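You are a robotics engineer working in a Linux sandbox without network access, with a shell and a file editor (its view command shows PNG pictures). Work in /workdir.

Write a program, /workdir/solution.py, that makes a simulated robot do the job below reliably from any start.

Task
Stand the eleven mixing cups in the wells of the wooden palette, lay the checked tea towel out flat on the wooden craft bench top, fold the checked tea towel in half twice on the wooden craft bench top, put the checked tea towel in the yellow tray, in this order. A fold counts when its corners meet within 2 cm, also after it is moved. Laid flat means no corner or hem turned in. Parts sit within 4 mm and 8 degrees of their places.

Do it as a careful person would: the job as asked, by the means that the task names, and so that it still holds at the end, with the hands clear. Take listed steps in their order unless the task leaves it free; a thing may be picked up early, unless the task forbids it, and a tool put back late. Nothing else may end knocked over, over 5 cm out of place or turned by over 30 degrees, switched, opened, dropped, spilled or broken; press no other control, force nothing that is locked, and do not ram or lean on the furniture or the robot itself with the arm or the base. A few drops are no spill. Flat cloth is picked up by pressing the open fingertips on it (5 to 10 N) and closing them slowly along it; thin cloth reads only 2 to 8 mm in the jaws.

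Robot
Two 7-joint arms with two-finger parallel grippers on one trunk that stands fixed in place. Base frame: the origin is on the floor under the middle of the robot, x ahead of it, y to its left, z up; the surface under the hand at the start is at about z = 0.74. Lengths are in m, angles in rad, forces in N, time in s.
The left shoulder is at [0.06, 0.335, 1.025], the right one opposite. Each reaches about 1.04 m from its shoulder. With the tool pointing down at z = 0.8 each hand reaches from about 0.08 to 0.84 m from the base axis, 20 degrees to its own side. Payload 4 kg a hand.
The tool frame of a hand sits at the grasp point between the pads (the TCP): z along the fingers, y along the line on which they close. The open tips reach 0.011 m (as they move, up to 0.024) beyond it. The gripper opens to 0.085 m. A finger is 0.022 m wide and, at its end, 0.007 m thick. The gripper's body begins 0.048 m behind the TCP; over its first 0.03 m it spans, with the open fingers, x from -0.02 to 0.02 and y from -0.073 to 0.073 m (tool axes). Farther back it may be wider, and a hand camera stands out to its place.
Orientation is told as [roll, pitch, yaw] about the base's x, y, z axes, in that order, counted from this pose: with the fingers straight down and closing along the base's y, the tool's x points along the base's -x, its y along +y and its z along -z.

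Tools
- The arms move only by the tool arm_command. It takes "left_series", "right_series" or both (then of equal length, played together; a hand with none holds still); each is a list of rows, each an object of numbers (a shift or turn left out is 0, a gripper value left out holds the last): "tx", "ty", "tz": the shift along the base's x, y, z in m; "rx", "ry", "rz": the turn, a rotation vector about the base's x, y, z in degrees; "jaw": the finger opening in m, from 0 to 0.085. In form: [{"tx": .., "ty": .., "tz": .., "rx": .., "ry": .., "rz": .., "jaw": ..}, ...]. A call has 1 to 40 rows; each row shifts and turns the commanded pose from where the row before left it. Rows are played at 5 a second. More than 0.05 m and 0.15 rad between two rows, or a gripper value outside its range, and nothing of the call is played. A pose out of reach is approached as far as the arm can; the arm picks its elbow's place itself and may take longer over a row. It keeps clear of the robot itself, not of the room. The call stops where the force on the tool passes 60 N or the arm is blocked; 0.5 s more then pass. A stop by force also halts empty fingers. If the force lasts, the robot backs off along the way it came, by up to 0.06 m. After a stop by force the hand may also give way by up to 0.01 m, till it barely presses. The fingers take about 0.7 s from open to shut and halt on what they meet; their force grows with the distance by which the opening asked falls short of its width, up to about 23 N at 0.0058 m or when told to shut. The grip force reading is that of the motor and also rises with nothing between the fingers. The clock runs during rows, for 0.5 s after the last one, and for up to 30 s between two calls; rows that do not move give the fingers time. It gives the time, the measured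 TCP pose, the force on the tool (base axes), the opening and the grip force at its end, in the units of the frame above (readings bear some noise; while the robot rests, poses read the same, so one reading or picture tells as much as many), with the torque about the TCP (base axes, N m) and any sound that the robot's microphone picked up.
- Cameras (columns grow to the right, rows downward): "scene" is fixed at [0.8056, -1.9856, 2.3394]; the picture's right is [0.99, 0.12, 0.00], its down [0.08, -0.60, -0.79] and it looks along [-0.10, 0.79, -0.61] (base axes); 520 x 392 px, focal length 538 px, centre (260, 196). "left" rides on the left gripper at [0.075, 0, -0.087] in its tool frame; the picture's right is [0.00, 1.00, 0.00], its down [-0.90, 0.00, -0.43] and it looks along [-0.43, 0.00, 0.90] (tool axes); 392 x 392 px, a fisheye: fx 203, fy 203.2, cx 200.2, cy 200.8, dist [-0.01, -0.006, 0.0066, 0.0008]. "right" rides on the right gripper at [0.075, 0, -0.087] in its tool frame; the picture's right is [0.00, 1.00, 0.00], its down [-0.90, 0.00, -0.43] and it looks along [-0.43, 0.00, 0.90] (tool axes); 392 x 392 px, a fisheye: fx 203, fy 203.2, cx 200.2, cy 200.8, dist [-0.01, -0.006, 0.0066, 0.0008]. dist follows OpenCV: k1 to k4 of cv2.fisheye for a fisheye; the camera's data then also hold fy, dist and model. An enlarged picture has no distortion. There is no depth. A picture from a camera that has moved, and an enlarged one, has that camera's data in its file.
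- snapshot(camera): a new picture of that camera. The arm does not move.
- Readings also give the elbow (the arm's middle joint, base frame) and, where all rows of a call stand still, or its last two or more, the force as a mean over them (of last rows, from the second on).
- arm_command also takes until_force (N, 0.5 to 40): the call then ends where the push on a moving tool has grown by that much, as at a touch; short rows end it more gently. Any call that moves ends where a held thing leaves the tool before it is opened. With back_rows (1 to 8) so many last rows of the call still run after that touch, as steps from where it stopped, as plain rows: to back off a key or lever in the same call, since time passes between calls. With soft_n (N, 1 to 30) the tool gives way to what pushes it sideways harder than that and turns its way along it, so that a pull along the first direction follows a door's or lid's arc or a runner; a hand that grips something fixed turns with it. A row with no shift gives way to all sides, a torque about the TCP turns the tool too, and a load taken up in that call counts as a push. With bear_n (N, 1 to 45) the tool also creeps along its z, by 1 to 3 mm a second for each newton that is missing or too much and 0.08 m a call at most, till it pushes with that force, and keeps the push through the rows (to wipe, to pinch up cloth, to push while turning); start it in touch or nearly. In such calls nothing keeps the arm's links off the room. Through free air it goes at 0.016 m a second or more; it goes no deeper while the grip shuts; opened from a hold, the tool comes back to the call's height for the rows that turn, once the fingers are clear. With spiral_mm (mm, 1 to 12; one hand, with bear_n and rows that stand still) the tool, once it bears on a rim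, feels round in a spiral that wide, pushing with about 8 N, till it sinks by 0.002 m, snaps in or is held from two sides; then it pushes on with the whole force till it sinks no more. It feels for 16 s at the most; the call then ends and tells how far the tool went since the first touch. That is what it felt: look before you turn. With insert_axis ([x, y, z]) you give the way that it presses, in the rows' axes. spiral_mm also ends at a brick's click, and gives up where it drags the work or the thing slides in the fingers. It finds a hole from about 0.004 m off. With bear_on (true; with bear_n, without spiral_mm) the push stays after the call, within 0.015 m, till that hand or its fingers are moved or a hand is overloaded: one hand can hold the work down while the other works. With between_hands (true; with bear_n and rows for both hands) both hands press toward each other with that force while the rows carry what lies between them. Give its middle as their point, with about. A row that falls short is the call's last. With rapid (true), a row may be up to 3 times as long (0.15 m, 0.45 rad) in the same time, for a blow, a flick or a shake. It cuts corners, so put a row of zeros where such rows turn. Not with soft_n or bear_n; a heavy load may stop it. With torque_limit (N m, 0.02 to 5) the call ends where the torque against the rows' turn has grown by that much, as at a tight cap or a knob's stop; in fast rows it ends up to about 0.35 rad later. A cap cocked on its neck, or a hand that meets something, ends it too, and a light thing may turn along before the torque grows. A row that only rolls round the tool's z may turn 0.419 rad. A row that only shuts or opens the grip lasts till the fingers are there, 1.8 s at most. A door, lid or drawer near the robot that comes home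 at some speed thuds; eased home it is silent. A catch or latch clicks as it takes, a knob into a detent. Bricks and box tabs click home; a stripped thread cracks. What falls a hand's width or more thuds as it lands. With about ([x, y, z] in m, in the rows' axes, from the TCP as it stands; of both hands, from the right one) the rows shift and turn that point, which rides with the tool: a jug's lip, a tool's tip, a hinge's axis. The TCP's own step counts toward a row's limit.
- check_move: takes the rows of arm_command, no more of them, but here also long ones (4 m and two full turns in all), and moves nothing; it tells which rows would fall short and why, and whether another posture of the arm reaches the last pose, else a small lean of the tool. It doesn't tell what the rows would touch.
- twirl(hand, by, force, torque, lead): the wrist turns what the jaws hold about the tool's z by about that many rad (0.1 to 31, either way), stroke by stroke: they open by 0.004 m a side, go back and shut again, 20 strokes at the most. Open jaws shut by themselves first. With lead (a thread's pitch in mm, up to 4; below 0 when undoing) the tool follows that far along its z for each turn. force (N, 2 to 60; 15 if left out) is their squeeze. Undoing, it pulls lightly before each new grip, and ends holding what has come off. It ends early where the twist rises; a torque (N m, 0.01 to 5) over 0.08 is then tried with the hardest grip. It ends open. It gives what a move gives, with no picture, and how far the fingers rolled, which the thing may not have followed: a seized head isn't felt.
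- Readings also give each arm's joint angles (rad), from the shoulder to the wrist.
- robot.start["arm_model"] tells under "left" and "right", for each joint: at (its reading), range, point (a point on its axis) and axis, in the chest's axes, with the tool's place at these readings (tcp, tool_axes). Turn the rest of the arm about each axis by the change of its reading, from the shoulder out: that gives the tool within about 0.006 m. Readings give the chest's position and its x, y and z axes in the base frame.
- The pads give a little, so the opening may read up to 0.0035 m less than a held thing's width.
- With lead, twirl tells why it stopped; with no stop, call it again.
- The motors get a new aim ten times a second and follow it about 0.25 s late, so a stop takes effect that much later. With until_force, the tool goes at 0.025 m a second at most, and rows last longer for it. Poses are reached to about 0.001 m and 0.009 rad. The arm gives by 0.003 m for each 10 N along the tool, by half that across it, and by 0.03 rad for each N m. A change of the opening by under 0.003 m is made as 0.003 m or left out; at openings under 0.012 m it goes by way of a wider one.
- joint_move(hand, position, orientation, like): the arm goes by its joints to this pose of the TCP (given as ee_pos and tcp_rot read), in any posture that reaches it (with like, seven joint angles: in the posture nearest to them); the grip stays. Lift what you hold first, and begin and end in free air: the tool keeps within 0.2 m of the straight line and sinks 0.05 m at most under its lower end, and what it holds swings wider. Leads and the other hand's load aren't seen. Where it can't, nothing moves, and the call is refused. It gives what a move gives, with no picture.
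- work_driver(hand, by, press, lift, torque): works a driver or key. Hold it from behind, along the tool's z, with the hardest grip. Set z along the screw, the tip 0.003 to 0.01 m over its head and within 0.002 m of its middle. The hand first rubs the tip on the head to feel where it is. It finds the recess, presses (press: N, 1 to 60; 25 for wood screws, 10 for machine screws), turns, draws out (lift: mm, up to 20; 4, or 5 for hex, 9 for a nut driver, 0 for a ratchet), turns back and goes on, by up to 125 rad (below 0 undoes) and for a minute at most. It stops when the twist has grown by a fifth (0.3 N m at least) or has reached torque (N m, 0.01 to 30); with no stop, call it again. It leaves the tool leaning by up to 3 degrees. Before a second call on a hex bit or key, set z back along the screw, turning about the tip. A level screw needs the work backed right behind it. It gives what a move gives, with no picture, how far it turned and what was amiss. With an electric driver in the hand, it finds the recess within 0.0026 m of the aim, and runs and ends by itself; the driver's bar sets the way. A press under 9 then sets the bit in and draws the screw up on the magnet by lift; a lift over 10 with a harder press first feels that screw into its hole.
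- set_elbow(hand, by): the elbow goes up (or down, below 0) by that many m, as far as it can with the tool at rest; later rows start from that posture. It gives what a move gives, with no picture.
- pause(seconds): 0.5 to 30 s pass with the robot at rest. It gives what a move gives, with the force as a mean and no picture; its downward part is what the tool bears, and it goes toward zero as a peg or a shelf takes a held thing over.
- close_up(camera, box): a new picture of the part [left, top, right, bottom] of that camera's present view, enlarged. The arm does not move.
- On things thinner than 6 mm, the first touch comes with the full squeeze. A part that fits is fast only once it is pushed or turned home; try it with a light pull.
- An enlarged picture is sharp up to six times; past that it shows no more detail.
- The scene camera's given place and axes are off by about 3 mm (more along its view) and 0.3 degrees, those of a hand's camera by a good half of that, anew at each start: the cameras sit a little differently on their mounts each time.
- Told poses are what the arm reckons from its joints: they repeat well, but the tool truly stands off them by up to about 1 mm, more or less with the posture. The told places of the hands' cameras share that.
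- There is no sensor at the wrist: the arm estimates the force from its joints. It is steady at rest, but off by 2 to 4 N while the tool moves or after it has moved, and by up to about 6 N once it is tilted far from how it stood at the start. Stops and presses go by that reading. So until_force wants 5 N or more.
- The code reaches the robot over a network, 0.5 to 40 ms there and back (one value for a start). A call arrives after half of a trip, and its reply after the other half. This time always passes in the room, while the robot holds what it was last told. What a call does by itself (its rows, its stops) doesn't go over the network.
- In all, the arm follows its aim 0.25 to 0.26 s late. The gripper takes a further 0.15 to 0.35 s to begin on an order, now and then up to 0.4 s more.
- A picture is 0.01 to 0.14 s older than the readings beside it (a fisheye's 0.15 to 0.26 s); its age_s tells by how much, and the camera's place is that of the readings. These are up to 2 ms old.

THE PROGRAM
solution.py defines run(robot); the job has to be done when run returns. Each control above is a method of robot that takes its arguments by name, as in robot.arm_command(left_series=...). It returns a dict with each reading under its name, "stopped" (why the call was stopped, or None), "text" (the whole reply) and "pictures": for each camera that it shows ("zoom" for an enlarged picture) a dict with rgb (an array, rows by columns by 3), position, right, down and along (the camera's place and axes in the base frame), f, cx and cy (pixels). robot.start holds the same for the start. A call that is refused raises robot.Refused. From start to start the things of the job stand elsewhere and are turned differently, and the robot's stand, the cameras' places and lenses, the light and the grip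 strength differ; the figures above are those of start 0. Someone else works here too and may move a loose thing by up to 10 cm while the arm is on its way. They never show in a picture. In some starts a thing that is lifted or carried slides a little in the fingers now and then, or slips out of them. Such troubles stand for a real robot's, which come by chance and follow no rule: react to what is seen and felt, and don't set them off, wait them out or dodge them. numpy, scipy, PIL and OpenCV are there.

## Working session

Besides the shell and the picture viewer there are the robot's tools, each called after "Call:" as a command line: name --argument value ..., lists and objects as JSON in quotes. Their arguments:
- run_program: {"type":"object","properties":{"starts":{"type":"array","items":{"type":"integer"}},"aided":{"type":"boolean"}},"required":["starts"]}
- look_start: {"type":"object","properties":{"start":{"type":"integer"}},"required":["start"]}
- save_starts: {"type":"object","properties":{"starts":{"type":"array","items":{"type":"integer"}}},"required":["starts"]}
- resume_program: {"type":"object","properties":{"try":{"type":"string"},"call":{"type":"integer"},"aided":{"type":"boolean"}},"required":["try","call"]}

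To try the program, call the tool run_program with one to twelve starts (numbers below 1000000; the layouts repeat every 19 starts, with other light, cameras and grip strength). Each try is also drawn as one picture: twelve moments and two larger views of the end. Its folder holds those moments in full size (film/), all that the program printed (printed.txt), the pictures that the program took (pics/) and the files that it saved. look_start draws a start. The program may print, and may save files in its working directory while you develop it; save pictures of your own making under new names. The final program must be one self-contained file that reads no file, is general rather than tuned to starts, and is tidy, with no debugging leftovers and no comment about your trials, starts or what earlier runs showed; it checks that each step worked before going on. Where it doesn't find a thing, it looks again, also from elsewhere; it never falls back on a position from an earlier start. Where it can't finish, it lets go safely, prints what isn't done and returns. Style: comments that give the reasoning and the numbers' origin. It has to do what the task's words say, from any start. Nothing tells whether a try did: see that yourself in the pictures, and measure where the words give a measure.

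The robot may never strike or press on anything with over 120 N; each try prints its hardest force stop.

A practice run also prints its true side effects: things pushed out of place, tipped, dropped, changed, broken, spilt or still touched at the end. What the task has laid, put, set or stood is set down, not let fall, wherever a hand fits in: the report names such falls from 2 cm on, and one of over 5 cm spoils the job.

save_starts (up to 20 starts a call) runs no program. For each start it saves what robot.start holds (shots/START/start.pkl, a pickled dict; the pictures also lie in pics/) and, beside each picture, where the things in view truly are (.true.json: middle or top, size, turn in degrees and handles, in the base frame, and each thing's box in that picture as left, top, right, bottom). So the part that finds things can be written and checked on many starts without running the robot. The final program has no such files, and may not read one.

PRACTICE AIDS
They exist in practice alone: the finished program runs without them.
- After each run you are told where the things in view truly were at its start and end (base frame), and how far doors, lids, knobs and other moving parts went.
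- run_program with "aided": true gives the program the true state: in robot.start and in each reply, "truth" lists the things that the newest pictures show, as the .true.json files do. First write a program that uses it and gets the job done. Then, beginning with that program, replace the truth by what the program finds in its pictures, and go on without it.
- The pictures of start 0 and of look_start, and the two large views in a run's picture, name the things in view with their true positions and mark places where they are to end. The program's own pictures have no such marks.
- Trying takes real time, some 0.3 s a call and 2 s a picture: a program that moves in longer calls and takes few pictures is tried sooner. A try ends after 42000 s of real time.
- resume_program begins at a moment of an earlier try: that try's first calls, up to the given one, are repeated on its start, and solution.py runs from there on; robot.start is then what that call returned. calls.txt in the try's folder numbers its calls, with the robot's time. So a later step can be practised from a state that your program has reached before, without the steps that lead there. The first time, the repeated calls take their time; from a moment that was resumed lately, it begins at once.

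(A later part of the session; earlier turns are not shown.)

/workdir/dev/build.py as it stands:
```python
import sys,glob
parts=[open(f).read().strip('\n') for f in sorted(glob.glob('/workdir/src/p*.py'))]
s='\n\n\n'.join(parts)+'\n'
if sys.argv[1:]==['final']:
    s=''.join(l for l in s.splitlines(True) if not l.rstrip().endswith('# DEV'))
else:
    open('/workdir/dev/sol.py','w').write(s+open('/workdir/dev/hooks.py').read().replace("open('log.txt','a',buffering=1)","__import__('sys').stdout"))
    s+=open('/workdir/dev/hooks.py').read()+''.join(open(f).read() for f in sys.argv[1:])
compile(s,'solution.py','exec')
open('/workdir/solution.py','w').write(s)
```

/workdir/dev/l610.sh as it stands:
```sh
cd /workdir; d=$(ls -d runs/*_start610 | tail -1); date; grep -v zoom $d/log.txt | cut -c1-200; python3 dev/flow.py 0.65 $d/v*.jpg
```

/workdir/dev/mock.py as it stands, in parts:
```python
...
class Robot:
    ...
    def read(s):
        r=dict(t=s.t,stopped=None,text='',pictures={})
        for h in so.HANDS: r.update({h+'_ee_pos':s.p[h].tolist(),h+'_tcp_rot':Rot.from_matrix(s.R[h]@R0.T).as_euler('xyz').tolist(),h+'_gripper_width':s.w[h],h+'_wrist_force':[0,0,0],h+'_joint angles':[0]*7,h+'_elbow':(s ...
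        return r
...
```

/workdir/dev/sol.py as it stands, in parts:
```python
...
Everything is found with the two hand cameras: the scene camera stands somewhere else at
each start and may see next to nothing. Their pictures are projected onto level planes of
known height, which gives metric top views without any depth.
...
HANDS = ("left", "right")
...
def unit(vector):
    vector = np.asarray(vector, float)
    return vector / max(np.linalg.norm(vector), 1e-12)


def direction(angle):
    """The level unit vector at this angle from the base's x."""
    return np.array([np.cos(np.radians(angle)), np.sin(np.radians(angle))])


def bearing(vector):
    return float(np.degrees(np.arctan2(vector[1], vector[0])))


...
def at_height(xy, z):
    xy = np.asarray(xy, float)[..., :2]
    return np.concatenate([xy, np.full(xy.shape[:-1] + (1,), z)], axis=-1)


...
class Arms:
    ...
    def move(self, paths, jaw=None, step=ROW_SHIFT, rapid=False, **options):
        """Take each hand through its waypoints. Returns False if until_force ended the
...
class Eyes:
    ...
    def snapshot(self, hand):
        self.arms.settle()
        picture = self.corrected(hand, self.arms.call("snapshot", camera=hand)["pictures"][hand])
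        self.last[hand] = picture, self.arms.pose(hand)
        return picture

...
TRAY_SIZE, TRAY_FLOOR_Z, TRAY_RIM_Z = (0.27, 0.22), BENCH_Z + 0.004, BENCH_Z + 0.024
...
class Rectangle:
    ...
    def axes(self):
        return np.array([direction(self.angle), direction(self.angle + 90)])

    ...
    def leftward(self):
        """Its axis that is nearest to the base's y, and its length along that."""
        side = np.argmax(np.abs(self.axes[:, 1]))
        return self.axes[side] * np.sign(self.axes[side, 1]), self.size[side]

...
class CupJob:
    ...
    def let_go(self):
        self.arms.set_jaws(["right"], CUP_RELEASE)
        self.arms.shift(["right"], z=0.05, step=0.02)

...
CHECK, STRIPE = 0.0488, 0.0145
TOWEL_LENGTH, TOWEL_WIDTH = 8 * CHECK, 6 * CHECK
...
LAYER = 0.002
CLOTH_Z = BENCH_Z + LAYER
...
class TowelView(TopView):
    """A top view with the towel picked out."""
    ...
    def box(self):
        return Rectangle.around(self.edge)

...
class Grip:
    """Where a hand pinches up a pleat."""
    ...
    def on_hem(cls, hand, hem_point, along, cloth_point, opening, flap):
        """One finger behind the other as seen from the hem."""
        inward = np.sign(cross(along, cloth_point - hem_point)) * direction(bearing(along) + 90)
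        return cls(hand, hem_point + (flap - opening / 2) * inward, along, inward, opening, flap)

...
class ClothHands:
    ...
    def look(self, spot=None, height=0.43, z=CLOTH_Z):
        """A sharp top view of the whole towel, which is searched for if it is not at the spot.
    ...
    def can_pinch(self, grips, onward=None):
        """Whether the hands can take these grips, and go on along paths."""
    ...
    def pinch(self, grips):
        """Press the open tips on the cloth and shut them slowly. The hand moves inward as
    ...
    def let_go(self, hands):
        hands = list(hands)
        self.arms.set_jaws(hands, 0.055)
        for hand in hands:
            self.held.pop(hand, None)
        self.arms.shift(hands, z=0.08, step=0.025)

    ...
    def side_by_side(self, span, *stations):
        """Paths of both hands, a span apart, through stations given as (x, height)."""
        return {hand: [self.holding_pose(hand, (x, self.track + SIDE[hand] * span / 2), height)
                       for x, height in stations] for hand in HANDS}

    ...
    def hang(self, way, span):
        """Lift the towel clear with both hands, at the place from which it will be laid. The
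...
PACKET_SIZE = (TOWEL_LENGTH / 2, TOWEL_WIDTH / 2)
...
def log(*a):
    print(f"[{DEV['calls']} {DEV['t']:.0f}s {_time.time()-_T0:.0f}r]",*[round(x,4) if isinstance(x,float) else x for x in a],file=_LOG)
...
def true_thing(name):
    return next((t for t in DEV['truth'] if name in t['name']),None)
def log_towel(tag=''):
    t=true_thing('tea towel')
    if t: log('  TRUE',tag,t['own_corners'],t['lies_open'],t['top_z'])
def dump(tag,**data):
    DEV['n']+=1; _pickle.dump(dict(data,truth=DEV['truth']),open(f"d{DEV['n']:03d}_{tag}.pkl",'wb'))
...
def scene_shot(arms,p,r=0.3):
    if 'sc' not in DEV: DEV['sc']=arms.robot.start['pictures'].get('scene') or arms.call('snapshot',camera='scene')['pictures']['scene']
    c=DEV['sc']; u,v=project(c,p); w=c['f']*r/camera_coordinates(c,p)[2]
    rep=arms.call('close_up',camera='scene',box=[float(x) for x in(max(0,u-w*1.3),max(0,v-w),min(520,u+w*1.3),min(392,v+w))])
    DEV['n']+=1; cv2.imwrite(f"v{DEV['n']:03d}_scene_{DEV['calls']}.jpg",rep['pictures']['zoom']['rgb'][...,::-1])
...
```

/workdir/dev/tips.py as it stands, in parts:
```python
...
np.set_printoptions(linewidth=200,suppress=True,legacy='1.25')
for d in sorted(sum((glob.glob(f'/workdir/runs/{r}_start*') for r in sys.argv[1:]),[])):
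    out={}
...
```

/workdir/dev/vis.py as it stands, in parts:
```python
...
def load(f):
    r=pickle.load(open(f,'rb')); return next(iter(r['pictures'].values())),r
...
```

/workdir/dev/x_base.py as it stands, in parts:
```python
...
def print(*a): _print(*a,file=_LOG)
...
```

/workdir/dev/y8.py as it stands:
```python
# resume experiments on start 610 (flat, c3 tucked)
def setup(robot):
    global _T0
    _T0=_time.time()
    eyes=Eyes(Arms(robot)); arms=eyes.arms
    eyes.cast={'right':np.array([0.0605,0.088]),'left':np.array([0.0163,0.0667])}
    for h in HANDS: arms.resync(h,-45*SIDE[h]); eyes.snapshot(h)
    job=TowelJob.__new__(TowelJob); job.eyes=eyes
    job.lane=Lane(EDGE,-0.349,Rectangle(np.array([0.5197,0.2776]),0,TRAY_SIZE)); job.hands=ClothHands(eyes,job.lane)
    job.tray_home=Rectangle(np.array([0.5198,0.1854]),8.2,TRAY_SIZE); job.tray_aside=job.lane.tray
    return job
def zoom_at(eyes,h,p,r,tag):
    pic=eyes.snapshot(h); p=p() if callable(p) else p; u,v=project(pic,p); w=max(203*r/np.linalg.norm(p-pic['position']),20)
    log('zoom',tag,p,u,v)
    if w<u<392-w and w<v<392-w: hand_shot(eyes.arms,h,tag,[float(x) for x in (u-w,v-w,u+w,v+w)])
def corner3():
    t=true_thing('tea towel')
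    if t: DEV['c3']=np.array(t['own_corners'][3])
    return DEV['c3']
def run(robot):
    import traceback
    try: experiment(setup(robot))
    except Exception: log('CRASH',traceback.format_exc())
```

```bash
sh /workdir/dev/l610.sh
```

```text
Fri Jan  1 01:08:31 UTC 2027
[5 264s 100r] pinched [('right', array([ 0.6313, -0.2563]), 0.0016, array([-0.5,  0.7,  9.2]), 0.7653)]
[6 265s 116r]   lifted [0.0016]
[9 266s 141r] in tool [32. 21. -3.] [ 0.638 -0.293  0.76 ]
[11 273s 272r]   !! arm_command stopped in row 18 (right hand): the held thing left the tool; the commanded pose is now the measured one
[11 273s 272r] CRASH Traceback (most recent call last):
  File "solution.py", line 2127, in run
    try: experiment(setup(robot))
         ~~~~~~~~~~^^^^^^^^^^^^^^
  File "solution.py", line 2140, in experiment
    ~~~~~~~~~^^^^^^^^^^^^^^^^^^^^^^^^^^^^^^^^^^^^^^^^^^^^^^^^^^^^^^^^^^^^^^^^^^^^^^^^^^
  File "solution.py", line 275, in move
    raise (Slipped if "left the tool" in why else Trouble)(why)
<run_path>.Slipped: stopped in row 18 (right hand): the held thing left the tool; the commanded pose is now the measured one

(257, 257, 3)
```

View /workdir/view/m.jpg

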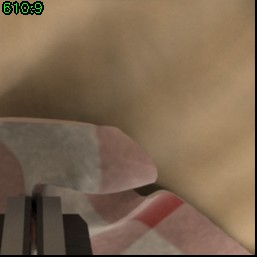

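```bash
cd /workdir && cat > dev/e4.py <<'E'
EDGE=0.297
def experiment(job):
    hands=job.hands; eyes=job.eyes; arms=eyes.arms
    C=np.array(true_thing('tea towel')['own_corners'])[:,:2]; a=unit(C[2]-C[1]); m=C.mean(0)
    grips=[Grip.on_hem('left',C[1]+0.035*a,a,m,0.04,0.049),Grip.on_hem('right',C[2]-0.035*a,-a,m,0.04,0.049)]
    log('can',hands.can_pinch(grips))
    hands.track=-0.12; span=0.217
    hands.pinch(grips); hands.hang(1,span); log_towel('hang')
    for st in ((0.265,0.39),(0.265,0.30),(0.33,0.30),(0.38,0.31),(0.44,0.31),(0.52,0.29)):
        arms.move(hands.side_by_side(span,st),step=0.01); eyes.snapshot('right'); log_towel('edge'); scene_shot(arms,corner3(),0.06)
    arms.move(hands.side_by_side(span,(0.72,0.025),(0.75,0.009)),step=0.03); hands.let_go(HANDS)
    hands.look()
E
python3 dev/build.py dev/y8.py dev/e4.py
```

```text
(no output)
```

Call:
resume_program --try "027_start610" --call 154 --aided true

```text
start 610: the program ran to its end; ended at 299 s after 43 calls; force stops 0; side effects: towel tray was pushed out of place; picture: runs/035_start610/film.png
truly, at the start (base frame, m): mixing cup middle [0.368, -0.381, 0.764], turned -90.0 degrees; mixing cup middle [0.368, -0.447, 0.764], turned -90.0 degrees; mixing cup middle [0.336, -0.522, 0.764], turned 130.0 degrees; mixing cup middle [0.368, -0.579, 0.764], turned -90.0 degrees; mixing cup middle [0.424, -0.414, 0.764], turned -90.0 degrees; mixing cup middle [0.424, -0.48, 0.764], turned -90.0 degrees; mixing cup middle [0.424, -0.546, 0.764], turned -90.0 degrees; mixing cup middle [0.427, -0.349, 0.764], turned -12.0 degrees; mixing cup middle [0.48, -0.447, 0.764], turned -90.0 degrees; mixing cup middle [0.48, -0.513, 0.764], turned -90.0 degrees; mixing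 cup middle [0.474, -0.596, 0.764], turned -4.0 degrees; checked tea towel middle [0.599, -0.192, 0.761], its own corners [[0.572, -0.221, 0.741], [0.534, -0.131, 0.776], [0.591, -0.073, 0.741], [0.679, -0.295, 0.741]], 28% lying open; wooden craft bench top top [0.695, -0.155, 0.74], turned -90.0 degrees; towel tray top [0.519, 0.185, 0.744], turned -82.0 degrees; cup board middle [0.51, -0.48, 0.748], turned -90.0 degrees; wooden palette middle [0.6, -0.48, 0.758], turned -90.0 degrees
truly, at the end (base frame, m): mixing cup middle [0.336, -0.522, 0.764], turned 130.0 degrees; mixing cup middle [0.368, -0.579, 0.764], turned -90.0 degrees; mixing cup middle [0.424, -0.414, 0.764], turned -90.0 degrees; mixing cup middle [0.424, -0.48, 0.764], turned -90.0 degrees; mixing cup middle [0.424, -0.546, 0.764], turned -90.0 degrees; mixing cup middle [0.427, -0.349, 0.764], turned -12.0 degrees; mixing cup middle [0.48, -0.447, 0.764], turned -90.0 degrees; mixing cup middle [0.48, -0.513, 0.764], turned -90.0 degrees; mixing cup middle [0.474, -0.596, 0.764], turned -4.0 degrees; checked tea towel middle [0.615, -0.105, 0.742], its own corners [[0.439, 0.053, 0.748], [0.803, -0.016, 0.741], [0.766, -0.251, 0.741], [0.411, -0.232, 0.741]], 90% lying open; wooden craft bench top top [0.695, -0.155, 0.74], turned -90.0 degrees; towel tray top [0.519, 0.277, 0.744], turned -90.0 degrees; yellow tray middle [0.519, 0.277, 0.752], turned -90.0 degrees
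```

```bash
sh /workdir/dev/l610.sh
```

```text
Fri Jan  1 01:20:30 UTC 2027
[3 0s 2r] can True
[6 261s 66r] pinched [('left', array([0.4208, 0.058 ]), 0.0075, array([-1.2,  2.8,  9.6]), 0.7655), ('right', array([0.6428, 0.0641]), 0.0052, array([-0.8,  1.9,  8.2]), 0.7653)]
[7 263s 91r]   lifted [0.0023, 0.0023]
[8 268s 153r]   TRUE hang [[0.349, 0.039, 0.805], [0.335, 0.009, 1.109], [0.332, -0.262, 1.122], [0.343, -0.234, 0.79]] 0.09 1.146
[11 271s 186r]   TRUE edge [[0.251, 0.043, 0.804], [0.285, 0.01, 1.109], [0.283, -0.262, 1.122], [0.267, -0.234, 0.788]] 0.08 1.146
[16 276s 243r]   TRUE edge [[0.263, 0.043, 0.714], [0.285, 0.009, 1.019], [0.283, -0.262, 1.032], [0.273, -0.234, 0.698]] 0.07 1.057
[20 279s 276r]   TRUE edge [[0.286, 0.044, 0.717], [0.35, 0.009, 1.02], [0.347, -0.263, 1.032], [0.297, -0.235, 0.7]] 0.15 1.057
[24 282s 314r]   TRUE edge [[0.292, 0.044, 0.739], [0.4, 0.01, 1.03], [0.397, -0.263, 1.042], [0.291, -0.236, 0.722]] 0.28 1.068
[28 285s 344r]   TRUE edge [[0.366, 0.045, 0.741], [0.46, 0.01, 1.03], [0.457, -0.262, 1.042], [0.354, -0.243, 0.741]] 0.24 1.068
[32 288s 393r]   TRUE edge [[0.423, 0.044, 0.741], [0.54, 0.01, 1.01], [0.537, -0.263, 1.023], [0.404, -0.24, 0.741]] 0.31 1.048
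[43 299s 484r] look [([0.409, -0.234], 1, 0.09), ([0.437, 0.055], 2, 0.14), ([0.772, -0.268], 1, 0.18)] hems [5.5, 7.0, 6.0, 7.0, 7.0, 6.0]
[43 299s 484r]   TRUE  [[0.439, 0.053, 0.748], [0.803, -0.016, 0.741], [0.766, -0.251, 0.741], [0.411, -0.232, 0.741]] 0.9 0.767
(545, 1700, 3)
```

View /workdir/view/m.jpg

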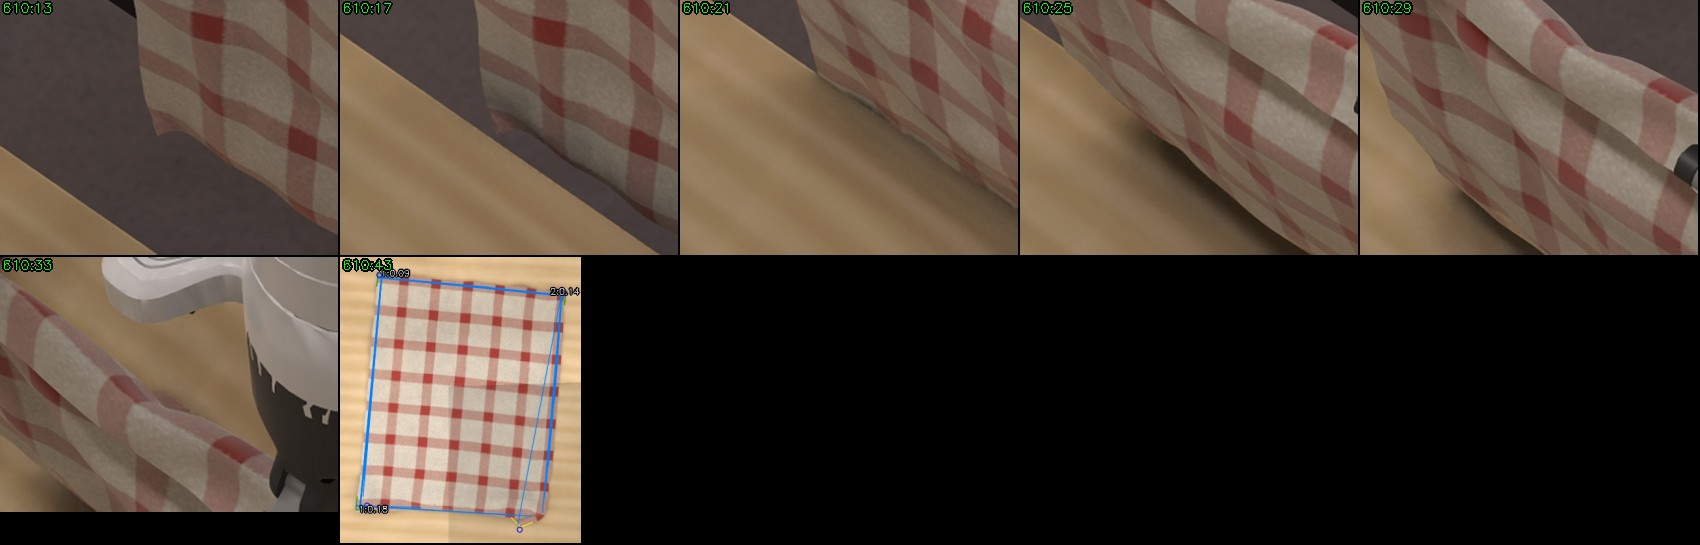

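```bash
cd /workdir; cat > dev/packets.py <<'E'
# collect folded views with truth -> /tmp/packets.pkl, and draw them
import sys; sys.path.insert(0,'/workdir/dev')
from sol import *
import pickle,glob
out=[]; seen=set()
for f in sorted(glob.glob('/workdir/runs/0*/d*_towel.pkl')):
    if int(f.split('/')[-2][:3])<12: continue
    d=pickle.load(open(f,'rb')); t=[t for t in d['truth'] if 'tea' in t['name']]
    if not t or t[0]['top_z']>0.785: continue
    C=np.array(t[0]['own_corners']); D=np.sort(np.linalg.norm(C[:,None]-C,axis=-1)[np.triu_indices(4,1)])
    kind='packet' if D[5]<0.08 else 'strip' if D[1]<0.05 and 0.25<D[2]<0.32 else None
    if not kind or C.tobytes() in seen: continue
    seen.add(C.tobytes()); tray=C[:,2].min()>0.7435
    z=CLOTH_Z+LAYER if kind=='strip' else TRAY_FLOOR_Z+4*LAYER if tray else CLOTH_Z+3*LAYER
    out.append(dict(name=f.split('/')[-2].replace('_start','/')+':'+f.split('/')[-1][1:4],kind=kind,tray=tray,C=C,gap=D[5] if kind=='packet' else D[1],args=([dict(p,cast=p.get('cast',(0,0))) for p in d['pictures']],d['low'],d['high'],d['edge_x'],z)))
pickle.dump(out,open('/tmp/packets.pkl','wb'))
ims=[]
for o in out:
    if o['kind']!='packet' or int(o['name'][:3])<int(sys.argv[1]): continue
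    v=TowelView(*o['args']); im=np.zeros((270,230,3),np.uint8); a=v.rgb[:270,:230,::-1]; im[:a.shape[0],:a.shape[1]]=a
    for c in o['C']: cv2.circle(im,tuple(int(x) for x in ((c[:2]-v.low)*1000)[::-1]),2,(255,0,0),1)
    body=np.sqrt(12*np.linalg.eigvalsh(np.cov(v.xy[v.cloth].T)))-sorted(PACKET_SIZE); box=np.sort(v.box.size)-sorted(PACKET_SIZE)
    cv2.putText(im,f"{o['name']}{'T'*int(o['tray'])} g{o['gap']*1000:.0f}",(60,12),0,0.45,(0,255,0),1)
    cv2.putText(im,f"{(body*1000).round()} {(box*1000).round()}",(10,262),0,0.45,(0,255,0),1); ims.append(im)
ims+=[ims[0]*0]*(-len(ims)%8)
cv2.imwrite('/workdir/view/m.jpg',np.vstack([np.hstack(ims[i:i+8]) for i in range(0,len(ims),8)])); print(len(out),len(ims))
E
python3 dev/packets.py 19
```

```text
67 32
```

View /workdir/view/m.jpg

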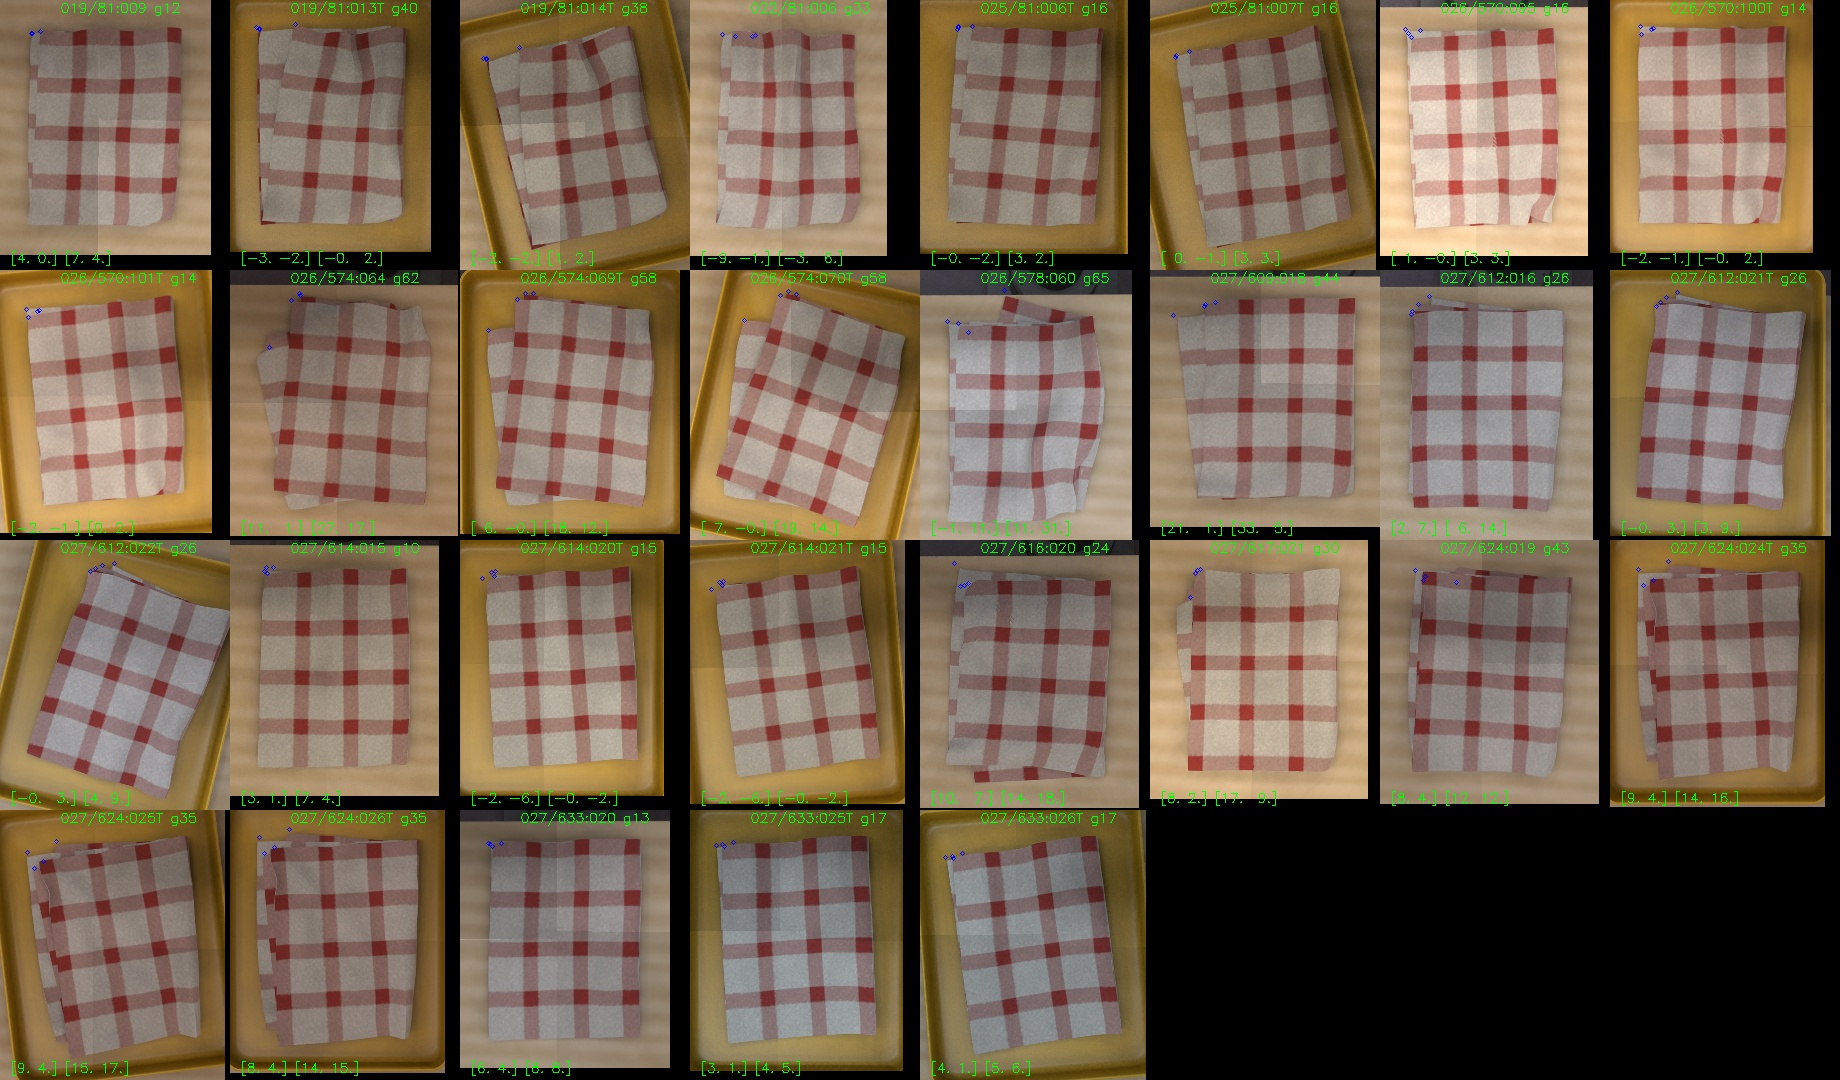

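```bash
cd /workdir && sed -n 1,45p src/p3*; cat > dev/t_gap.py <<'E'
import sys; sys.path.insert(0,'/workdir/dev')
from sol import *
import pickle
def edge_on_cloth(view,stripes,size):
    side=view.box.leftward[0]; axes=np.array([direction(bearing(side)-90),side])
    xy=(view.xy[view.cloth]-view.centre)@axes.T+np.array(size)/2
    edge=(view.edge-view.centre)@axes.T+np.array(size)/2
    waves=view.stripes[view.cloth][:,None]*np.exp(2j*np.pi*(xy-np.array(stripes)*STRIPE/2)/CHECK)
    places=np.array(list(itertools.product(*[np.linspace(0.04,s-0.04,round(s/CHECK)) for s in size])))
    ph=np.array([waves[np.abs(xy-p).max(axis=1)<CHECK/2].sum(axis=0) for p in places])
    mean=ph.sum(axis=0); sh=(np.angle(mean)+np.angle(ph/mean))*CHECK/2/np.pi
    fit=np.linalg.lstsq(at_height(places,1),places-sh,rcond=None)[0]
    res=np.abs(at_height(places,1)@fit-places+sh).max()
    return at_height(edge,1)@fit,res,lambda p:at_height((p-view.centre)@axes.T+np.array(size)/2,1)@fit
for o in pickle.load(open('/tmp/packets.pkl','rb')):
    if int(o['name'][:3])<19 or o['kind']!=sys.argv[1]: continue
    v=TowelView(*o['args']); size=PACKET_SIZE if o['kind']=='packet' else (TOWEL_LENGTH/2,TOWEL_WIDTH)
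    C=o['C']; CL=[(1,1),(-1,1),(-1,-1),(1,-1)]
    TOP={'81':2,'570':2,'574':1,'578':3,'609':2,'612':0,'614':1,'616':1,'617':3,'624':0,'633':1}
    key=o['name'][4:].split(':')[0]
    R=[edge_on_cloth(v,c,size) for c in CL]
    k=min(range(4),key=lambda k:np.linalg.norm(R[k][2](C[k,:2]))+1*(C[:,2].max()-C[k,2]))
    e,res,f=R[k]; u,w=e.T*1000
    pu=u[w<40].min(); pv=w[u<40].min()
    m=(w>size[1]*750)&(u>15)&(u<150); s2,i2=np.polyfit(u[m],w[m],1)
    m=(u>150)&(w>15)&(w<size[1]*1000-30); s1,i1=np.polyfit(w[m],u[m],1)
    order=[k,k^1,k^2 ,k^3]
    print(f"{o['name']:12}{'T' if o['tray'] else ' '} g{o['gap']*1000:3.0f} k{k} res{res*1000:3.0f} out({pu:4.0f},{pv:4.0f}) all({u.min():4.0f},{w.min():4.0f}) f2({-s2*293:4.0f},{2*i2-293:4.0f}) f1({2*i1-390:4.0f},{-s1*390:4.0f})",(f(C[order,:2])*1000).round().astype(int).tolist())
E
python3 dev/t_gap.py packet; python3 dev/t_gap.py strip
```

```text
# ----------------------------------------------------------------------------------------
# The bench, the green board and the tray. Their sizes are measured, their places are not
# known beforehand.
# ----------------------------------------------------------------------------------------

BOARD_SIZE, BOARD_Z = (0.35, 0.27), BENCH_Z + 0.011
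TRAY_SIZE, TRAY_FLOOR_Z, TRAY_RIM_Z = (0.27, 0.22), BENCH_Z + 0.004, BENCH_Z + 0.024
TRAY_YELLOWNESS = 0.55  # the tray's is above 0.65, the woods' below 0.45 even in the shade


@dataclass
class Rectangle:
    centre: np.ndarray
    angle: float  # of the long side
    size: tuple

    @classmethod
    def around(cls, points):
        centre, size, angle = cv2.minAreaRect(np.asarray(points, np.float32) * 1000)
        if size[0] < size[1]:
            size, angle = size[::-1], angle + 90
        return cls(np.array(centre) / 1000, wrap(angle, period=180), tuple(np.array(size) / 1000))

    @property
    def axes(self):
        return np.array([direction(self.angle), direction(self.angle + 90)])

    @property
    def corners(self):
        signs = np.array([[-1, -1], [1, -1], [1, 1], [-1, 1]])
        return self.centre + (signs * self.size / 2) @ self.axes

    @property
    def leftward(self):
        """Its axis that is nearest to the base's y, and its length along that."""
        side = np.argmax(np.abs(self.axes[:, 1]))
        return self.axes[side] * np.sign(self.axes[side, 1]), self.size[side]

    def outside(self, xy):
        """How far points lie beyond the sides; negative inside."""
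        local = (np.asarray(xy)[..., :2] - self.centre) @ self.axes.T
        return np.max(np.abs(local) - np.array(self.size) / 2, axis=-1)


def board_mask(view):
019/81:009    g 12 k3 res  1 out(   1,  -9) all(  -4,  -9) f2(  -3,  -3) f1(   5,   6) [[3, 1], [5, -8], [5, -7], [3, 1]]
019/81:013  T g 40 k3 res  5 out(   0, -24) all(  -9, -24) f2( -21, -47) f1(  13,  35) [[-2, 12], [6, -24], [5, -24], [4, -27]]
019/81:014  T g 38 k3 res  5 out(   0, -24) all(  -8, -24) f2( -21, -47) f1(  12,  34) [[-2, 11], [6, -24], [5, -23], [4, -26]]
022/81:006    g 33 k3 res  3 out(  -3, -12) all(  -5, -15) f2( -23, -14) f1(   7,  30) [[3, 5], [1, -10], [3, 25], [2, 28]]
025/81:006  T g 16 k3 res  1 out(   1, -14) all(  -6, -14) f2( -29, -33) f1(   4,  16) [[2, 1], [3, -14], [6, -14], [4, -13]]
025/81:007  T g 16 k3 res  1 out(   1, -13) all(  -6, -13) f2( -26, -30) f1(   4,  17) [[1, 1], [3, -13], [5, -14], [3, -13]]
026/570:095   g 16 k3 res  1 out(  -7,  -5) all(  -7,  -5) f2(   5,   5) f1(  -9,  -8) [[1, 1], [-7, -5], [-3, -2], [-6, 11]]
026/570:100 T g 14 k3 res  2 out(  -6,  -1) all(  -6,  -1) f2(  -0,   2) f1(  -8, -10) [[2, 1], [-6, 0], [-3, 12], [-4, 14]]
026/570:101 T g 14 k3 res  2 out(  -6,  -2) all(  -6,  -2) f2(  -2,   1) f1(  -8,  -9) [[3, 1], [-5, 0], [-2, 11], [-3, 13]]
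026/574:064   g 62 k1 res  1 out(  -3, -21) all(  -5, -29) f2( -20, -16) f1(  36,  69) [[2, 1], [-6, 8], [51, -17], [-4, 9]]
026/574:069 T g 58 k1 res  1 out(  -2, -24) all(  -2, -24) f2( -21, -19) f1(  30,  64) [[3, 1], [-4, 8], [37, -25], [-5, 16]]
026/574:070 T g 58 k1 res  1 out(  -2, -24) all(  -2, -25) f2( -23, -20) f1(  31,  64) [[2, 1], [-5, 8], [37, -25], [-5, 16]]
026/578:060   g 65 k3 res  2 out(  -9, -13) all( -30, -13) f2(  -7,   5) f1(  10,  18) [[-3, -4], [-6, -15], [6, 7], [-36, 43]]
027/609:018   g 44 k3 res  0 out(  -1, -28) all(  -3, -28) f2(  -3,   2) f1(   7,  10) [[5, 0], [16, -31], [7, 0], [3, 10]]
027/612:016   g 26 k1 res  1 out( -13,   1) all( -13,  -4) f2(  21,  10) f1(  -6, -10) [[4, -1], [1, 0], [-6, 6], [-14, 17]]
027/612:021 T g 26 k1 res  1 out(  -9,   2) all(  -9,  -1) f2(  18,  10) f1(  -2,  13) [[4, 2], [-1, 6], [-6, 11], [-12, 22]]
027/612:022 T g 26 k1 res  1 out(  -9,   1) all(  -9,  -1) f2(  20,  11) f1(  -2,  12) [[3, 2], [-2, 6], [-7, 11], [-12, 22]]
027/614:015   g 10 k3 res  1 out(  -2,   1) all(  -3,  -3) f2(  -6,   0) f1(  -4,   1) [[0, 4], [-4, 6], [2, 7], [-4, 13]]
027/614:020 T g 15 k3 res  1 out(  -1,   1) all(  -2,  -1) f2(  -0,   3) f1(  -5,   5) [[0, -1], [-5, 8], [-1, 11], [-6, 13]]
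027/614:021 T g 15 k3 res  1 out(  -1,   1) all(  -2,  -1) f2(  -2,   2) f1(  -5,   4) [[1, -1], [-5, 8], [-2, 11], [-6, 12]]
027/616:020   g 24 k3 res  1 out(  -8, -10) all(  -8, -10) f2(  -8,  -0) f1(   7,  -1) [[10, 1], [-12, -11], [11, -3], [7, 4]]
027/617:021   g 30 k1 res  1 out(  -3, -15) all(  -4, -15) f2(  -0,  -0) f1(   3,  -5) [[-1, 6], [2, 4], [26, -1], [-2, 9]]
027/624:019   g 43 k0 res  1 out(  -6,  -9) all(  -6, -11) f2(  11,   9) f1(   8,  19) [[7, 4], [11, 2], [1, -7], [10, 35]]
027/624:024 T g 35 k0 res  1 out( -10, -14) all( -10, -18) f2(  27,  11) f1(   9,  30) [[3, 4], [7, -6], [-9, -11], [-15, 20]]
027/624:025 T g 35 k0 res  1 out( -11, -14) all( -11, -18) f2(  26,  10) f1(   8,  28) [[2, 4], [8, -6], [-9, -10], [-15, 20]]
027/624:026 T g 35 k0 res  1 out( -11, -14) all( -11, -18) f2(  27,  10) f1(   7,  24) [[1, 5], [7, -6], [-10, -10], [-16, 21]]
027/633:020   g 13 k3 res  1 out(  -2,   0) all(  -4,  -2) f2(   0,   5) f1(   0,   6) [[1, 1], [0, -1], [3, 3], [0, 11]]
027/633:025 T g 17 k3 res  1 out(  -1,  -2) all(  -3,  -2) f2(   0,   3) f1(  -1,   6) [[-2, 4], [-2, -2], [0, 5], [-4, 15]]
027/633:026 T g 17 k3 res  1 out(  -1,  -2) all(  -3,  -2) f2(   0,   3) f1(  -1,   5) [[-2, 4], [-2, -3], [0, 5], [-4, 14]]
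019/81:005    g 10 k3 res  1 out(   1,  -3) all(  -2,  -3) f2(  -1, 290) f1(   3,   2) [[4, 5], [5, -3], [1, 290], [2, 293]]
026/570:091   g  5 k3 res  1 out(  -2,  -2) all(  -2,  -5) f2(  -4, 290) f1(   2,  -0) [[1, 2], [-2, -2], [1, 293], [1, 291]]
026/574:060   g  7 k1 res  1 out(   2,   1) all(  -1,   1) f2(   0, 293) f1(  -0,   2) [[4, 1], [2, 1], [1, 289], [1, 292]]
026/578:056   g  5 k3 res  1 out(  -1,  -0) all(  -2,  -5) f2(  -7, 287) f1(   5,   4) [[-1, 3], [-3, -2], [0, 291], [-2, 289]]
027/609:012   g  5 k3 res  1 out(   0,  -1) all(  -2,  -3) f2(  -7, 287) f1(   1,   2) [[6, 0], [2, -2], [2, 289], [2, 288]]
027/612:010   g  4 k1 res  1 out(  -1,   0) all(  -1,  -1) f2(   2, 295) f1(   0,   2) [[5, -1], [2, 1], [1, 289], [0, 291]]
027/614:009   g 11 k3 res  2 out(  -0, -12) all(  -1, -12) f2(   4, 294) f1(   3,   1) [[1, -2], [3, -13], [-2, 287], [-3, 295]]
027/616:014   g 15 k3 res  1 out(   2,  -5) all(  -2,  -5) f2(  -2, 292) f1(   3,   3) [[11, 3], [0, -7], [1, 288], [0, 289]]
027/617:015   g  7 k1 res  1 out(  -1,   0) all(  -1,  -2) f2(  -2, 292) f1(   3,   1) [[0, 2], [4, 4], [6, 295], [-1, 293]]
027/619:011   g  4 k3 res  1 out(  -1,  -1) all(  -2,  -3) f2(  -3, 290) f1(   2,   1) [[1, 1], [-1, -2], [3, 290], [3, 287]]
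027/619:017   g  5 k3 res  4 out(  -1,  -6) all(  -5,  -8) f2(  -7, 297) f1(  -1,  -0) [[1, -3], [-1, -6], [3, 294], [4, 289]]
027/624:013   g 23 k0 res  1 out(   2,   0) all(  -2,  -2) f2(  20, 321) f1(   3,   0) [[7, 7], [10, 12], [7, 308], [9, 288]]
027/626:016   g 20 k3 res  1 out(   3, -10) all(  -1, -10) f2(  -1, 290) f1(   2,  -1) [[5, -3], [21, -14], [4, 282], [4, 291]]
027/626:022   g 20 k3 res  2 out(   2, -11) all(  -2, -12) f2(   6, 293) f1(   4,   0) [[4, -3], [19, -16], [6, 282], [5, 292]]
027/633:014   g  4 k3 res  1 out(  -1,  -1) all(  -2,  -1) f2(  -0, 292) f1(   0,  -2) [[3, 0], [3, -4], [5, 288], [3, 289]]
```

```bash
cd /workdir && cat > dev/t_flat.py <<'E'
import sys; sys.path.insert(0,'/workdir/dev')
import sol; from sol import *
sol.log=lambda *a:None
import pickle,glob
rows=[]
for d in sorted(sum((glob.glob(f'/workdir/runs/{r}_start*') for r in sys.argv[1:]),[])):
    L=open(d+'/log.txt').read().splitlines()
    for i,l in enumerate(L):
        if l.endswith('FLAT'):
            call=l[1:].split()[0]; f=glob.glob(f'{d}/v*_towel_{call}.jpg')[0].split('/')[-1][1:4]
            D=pickle.load(open(f'{d}/d{f}_towel.pkl','rb')); v=TowelView(D['pictures'],D['low'],D['high'],D['edge_x'])
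            res=next((x.split('RESULT')[1][:10] for x in L[i:] if 'RESULT' in x),'')
            P=np.array([c.point for c in v.outer_corners]); s=np.sort(np.linalg.norm(np.roll(P,-1,0)-P,axis=1))-np.repeat([TOWEL_WIDTH,TOWEL_LENGTH],2)
            print(d[-12:],res,round(v.share,3),(s*1000).round(),[(c.stripes.count(1),round(c.misfit,2),round(1000*np.linalg.norm(v.edge-c.point,axis=1).min(),1)) for c in v.outer_corners])
            im=np.zeros((470,470,3),np.uint8); a=v.rgb[:470,:470,::-1]; a=a if a.shape[0]<a.shape[1] else np.rot90(a); im[:a.shape[0],:a.shape[1]]=a
            cv2.putText(im,d[-3:]+res,(2,14),0,0.5,(0,255,0),1); rows.append(im[:365])
rows+=[rows[0]*0]*(-len(rows)%4)
cv2.imwrite('/workdir/view/m.jpg',np.vstack([np.hstack(rows[i:i+4]) for i in range(0,len(rows),4)]))
E
python3 dev/t_flat.py 026 027; for d in runs/027_*; do echo -n "${d: -3} "; grep -E "== by hem|VARIANT lay|sides|FLAT|== unravel" $d/log.txt | sed -E 's/^\[[^]]*\] *//; s/== by hem ([0-9.]+) (-?1).*/|H\2/; s/== unravel.*/|U/; s/VARIANT lay /v/; s/sides ([0-9.]{4}).*\] \[(.*)\]/(\2)/' | tr '\n' ' ' | sed 's/0\.//g'; echo; done
```

```text
026_start570  [3. 5.] s 1.01 [-1.  2.  1.  2.] [(2, 0.13, 3.4), (1, 0.08, 3.6), (0, 0.05, 0.9), (1, 0.07, 2.2)]
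026_start574  [5. 7.] s 1.008 [-2.  1. -2. -1.] [(1, 0.13, 1.9), (2, 0.14, 2.0), (1, 0.1, 2.9), (0, 0.08, 0.8)]
026_start578  [3. 5.] s 1.011 [-2.  0.  0.  2.] [(2, 0.11, 3.0), (1, 0.08, 3.1), (0, 0.07, 1.8), (1, 0.1, 1.5)]
027_start609  [2. 5.] s 1.029 [0. 1. 3. 8.] [(2, 0.15, 3.4), (1, 0.11, 3.7), (0, 0.11, 2.9), (1, 0.07, 1.4)]
027_start612  [3. 4.] s 1.026 [-2.  6.  6.  9.] [(2, 0.16, 2.0), (1, 0.06, 2.5), (0, 0.07, 1.6), (1, 0.14, 3.5)]
027_start614  [ 8. 11.] 0.996 [-1.  0. -1.  4.] [(0, 0.08, 2.1), (1, 0.06, 1.5), (2, 0.09, 2.8), (1, 0.12, 3.3)]
027_start616  [ 2. 15.] 1.019 [-0.  4. -0.  2.] [(2, 0.1, 2.8), (1, 0.16, 4.8), (0, 0.08, 2.4), (1, 0.07, 0.9)]
027_start617  [5. 7.] s 1.02 [-1.  2.  6.  6.] [(2, 0.13, 3.5), (1, 0.09, 3.2), (0, 0.08, 2.3), (1, 0.09, 2.1)]
027_start619  [4. 4.] s 1.038 [5. 7. 7. 9.] [(2, 0.12, 4.5), (1, 0.07, 2.3), (0, 0.07, 1.3), (1, 0.06, 1.4)]
027_start624  [12. 23.] 1.007 [1. 1. 2. 5.] [(1, 0.1, 2.0), (0, 0.09, 2.6), (1, 0.13, 6.3), (2, 0.14, 2.8)]
027_start626  [ 9. 20.] 1.006 [-2. -2.  1.  2.] [(0, 0.06, 1.3), (1, 0.12, 3.0), (2, 0.1, 4.1), (1, 0.08, 1.6)]
027_start633  [3. 4.] s 1.033 [2. 2. 7. 9.] [(0, 0.13, 3.6), (1, 0.09, 1.7), (2, 0.11, 3.4), (1, 0.09, 3.0)]
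588 !! arm_command stopped in row 2 (right hand): it sank and bears again, or is held from two sides; the commanded pose is now t stopped in row 2 (right hand): it sank and bears again, or is held from two sides; the commanded pose is now the measured one [-0041 -0029 -0003 -2048  1107 -1.089 ] |U v0 |U v2 |H-1 v2 |U v2 
609 |U |U v2 |H-1 v2 |H1 v2 (15, 11, 11, 07) FLAT |U |U 
610 |U v0 |H-1 v0 |U v0 |H-1 v2 (19, 29, 06, 25) (18, 31, 07, 26) |H-1 v0 (15, 29, 06, 17) (15, 3, 07, 21) |H-1 v2 (14, 29, 07, 15) (13, 3, 06, 24) |H1 v0 
612 |U |U v2 |H-1 v0 (44, 06, 06, 31) (16, 06, 07, 14) FLAT 
613 |U v0 |U v2 |U v2 |U v2 |U v2 
614 |U v2 |H-1 v0 (08, 06, 09, 12) FLAT 
616 |U v0 |U |U v2 |H-1 v2 (1, 18, 08, 07) (1, 18, 08, 08) (1, 16, 08, 07) FLAT 
617 |U v2 |H-1 v0 |H-1 v0 |H1 v0 (13, 1, 3, 09) (14, 09, 07, 1) (13, 09, 08, 09) FLAT |U v2 
619 |U v0 |H-1 v0 (19, 07, 07, 22) (12, 07, 07, 07) (12, 07, 07, 06) FLAT |U v2 |H-1 v2 |U v0 
624 |U |U v0 |H-1 v0 |U v0 |H-1 v2 (1, 09, 13, 14) FLAT 
626 |U v2 |U |U |U v2 |H-1 v2 (37, 07, 1, 11) |H1 v0 (06, 12, 1, 08) FLAT 
633 |U v2 |H-1 v0 (07, 06, 1, 31) (06, 07, 11, 3) |H1 v0 (06, 39, 14, 1) |H-1 v2 (13, 09, 11, 09) FLAT 
```

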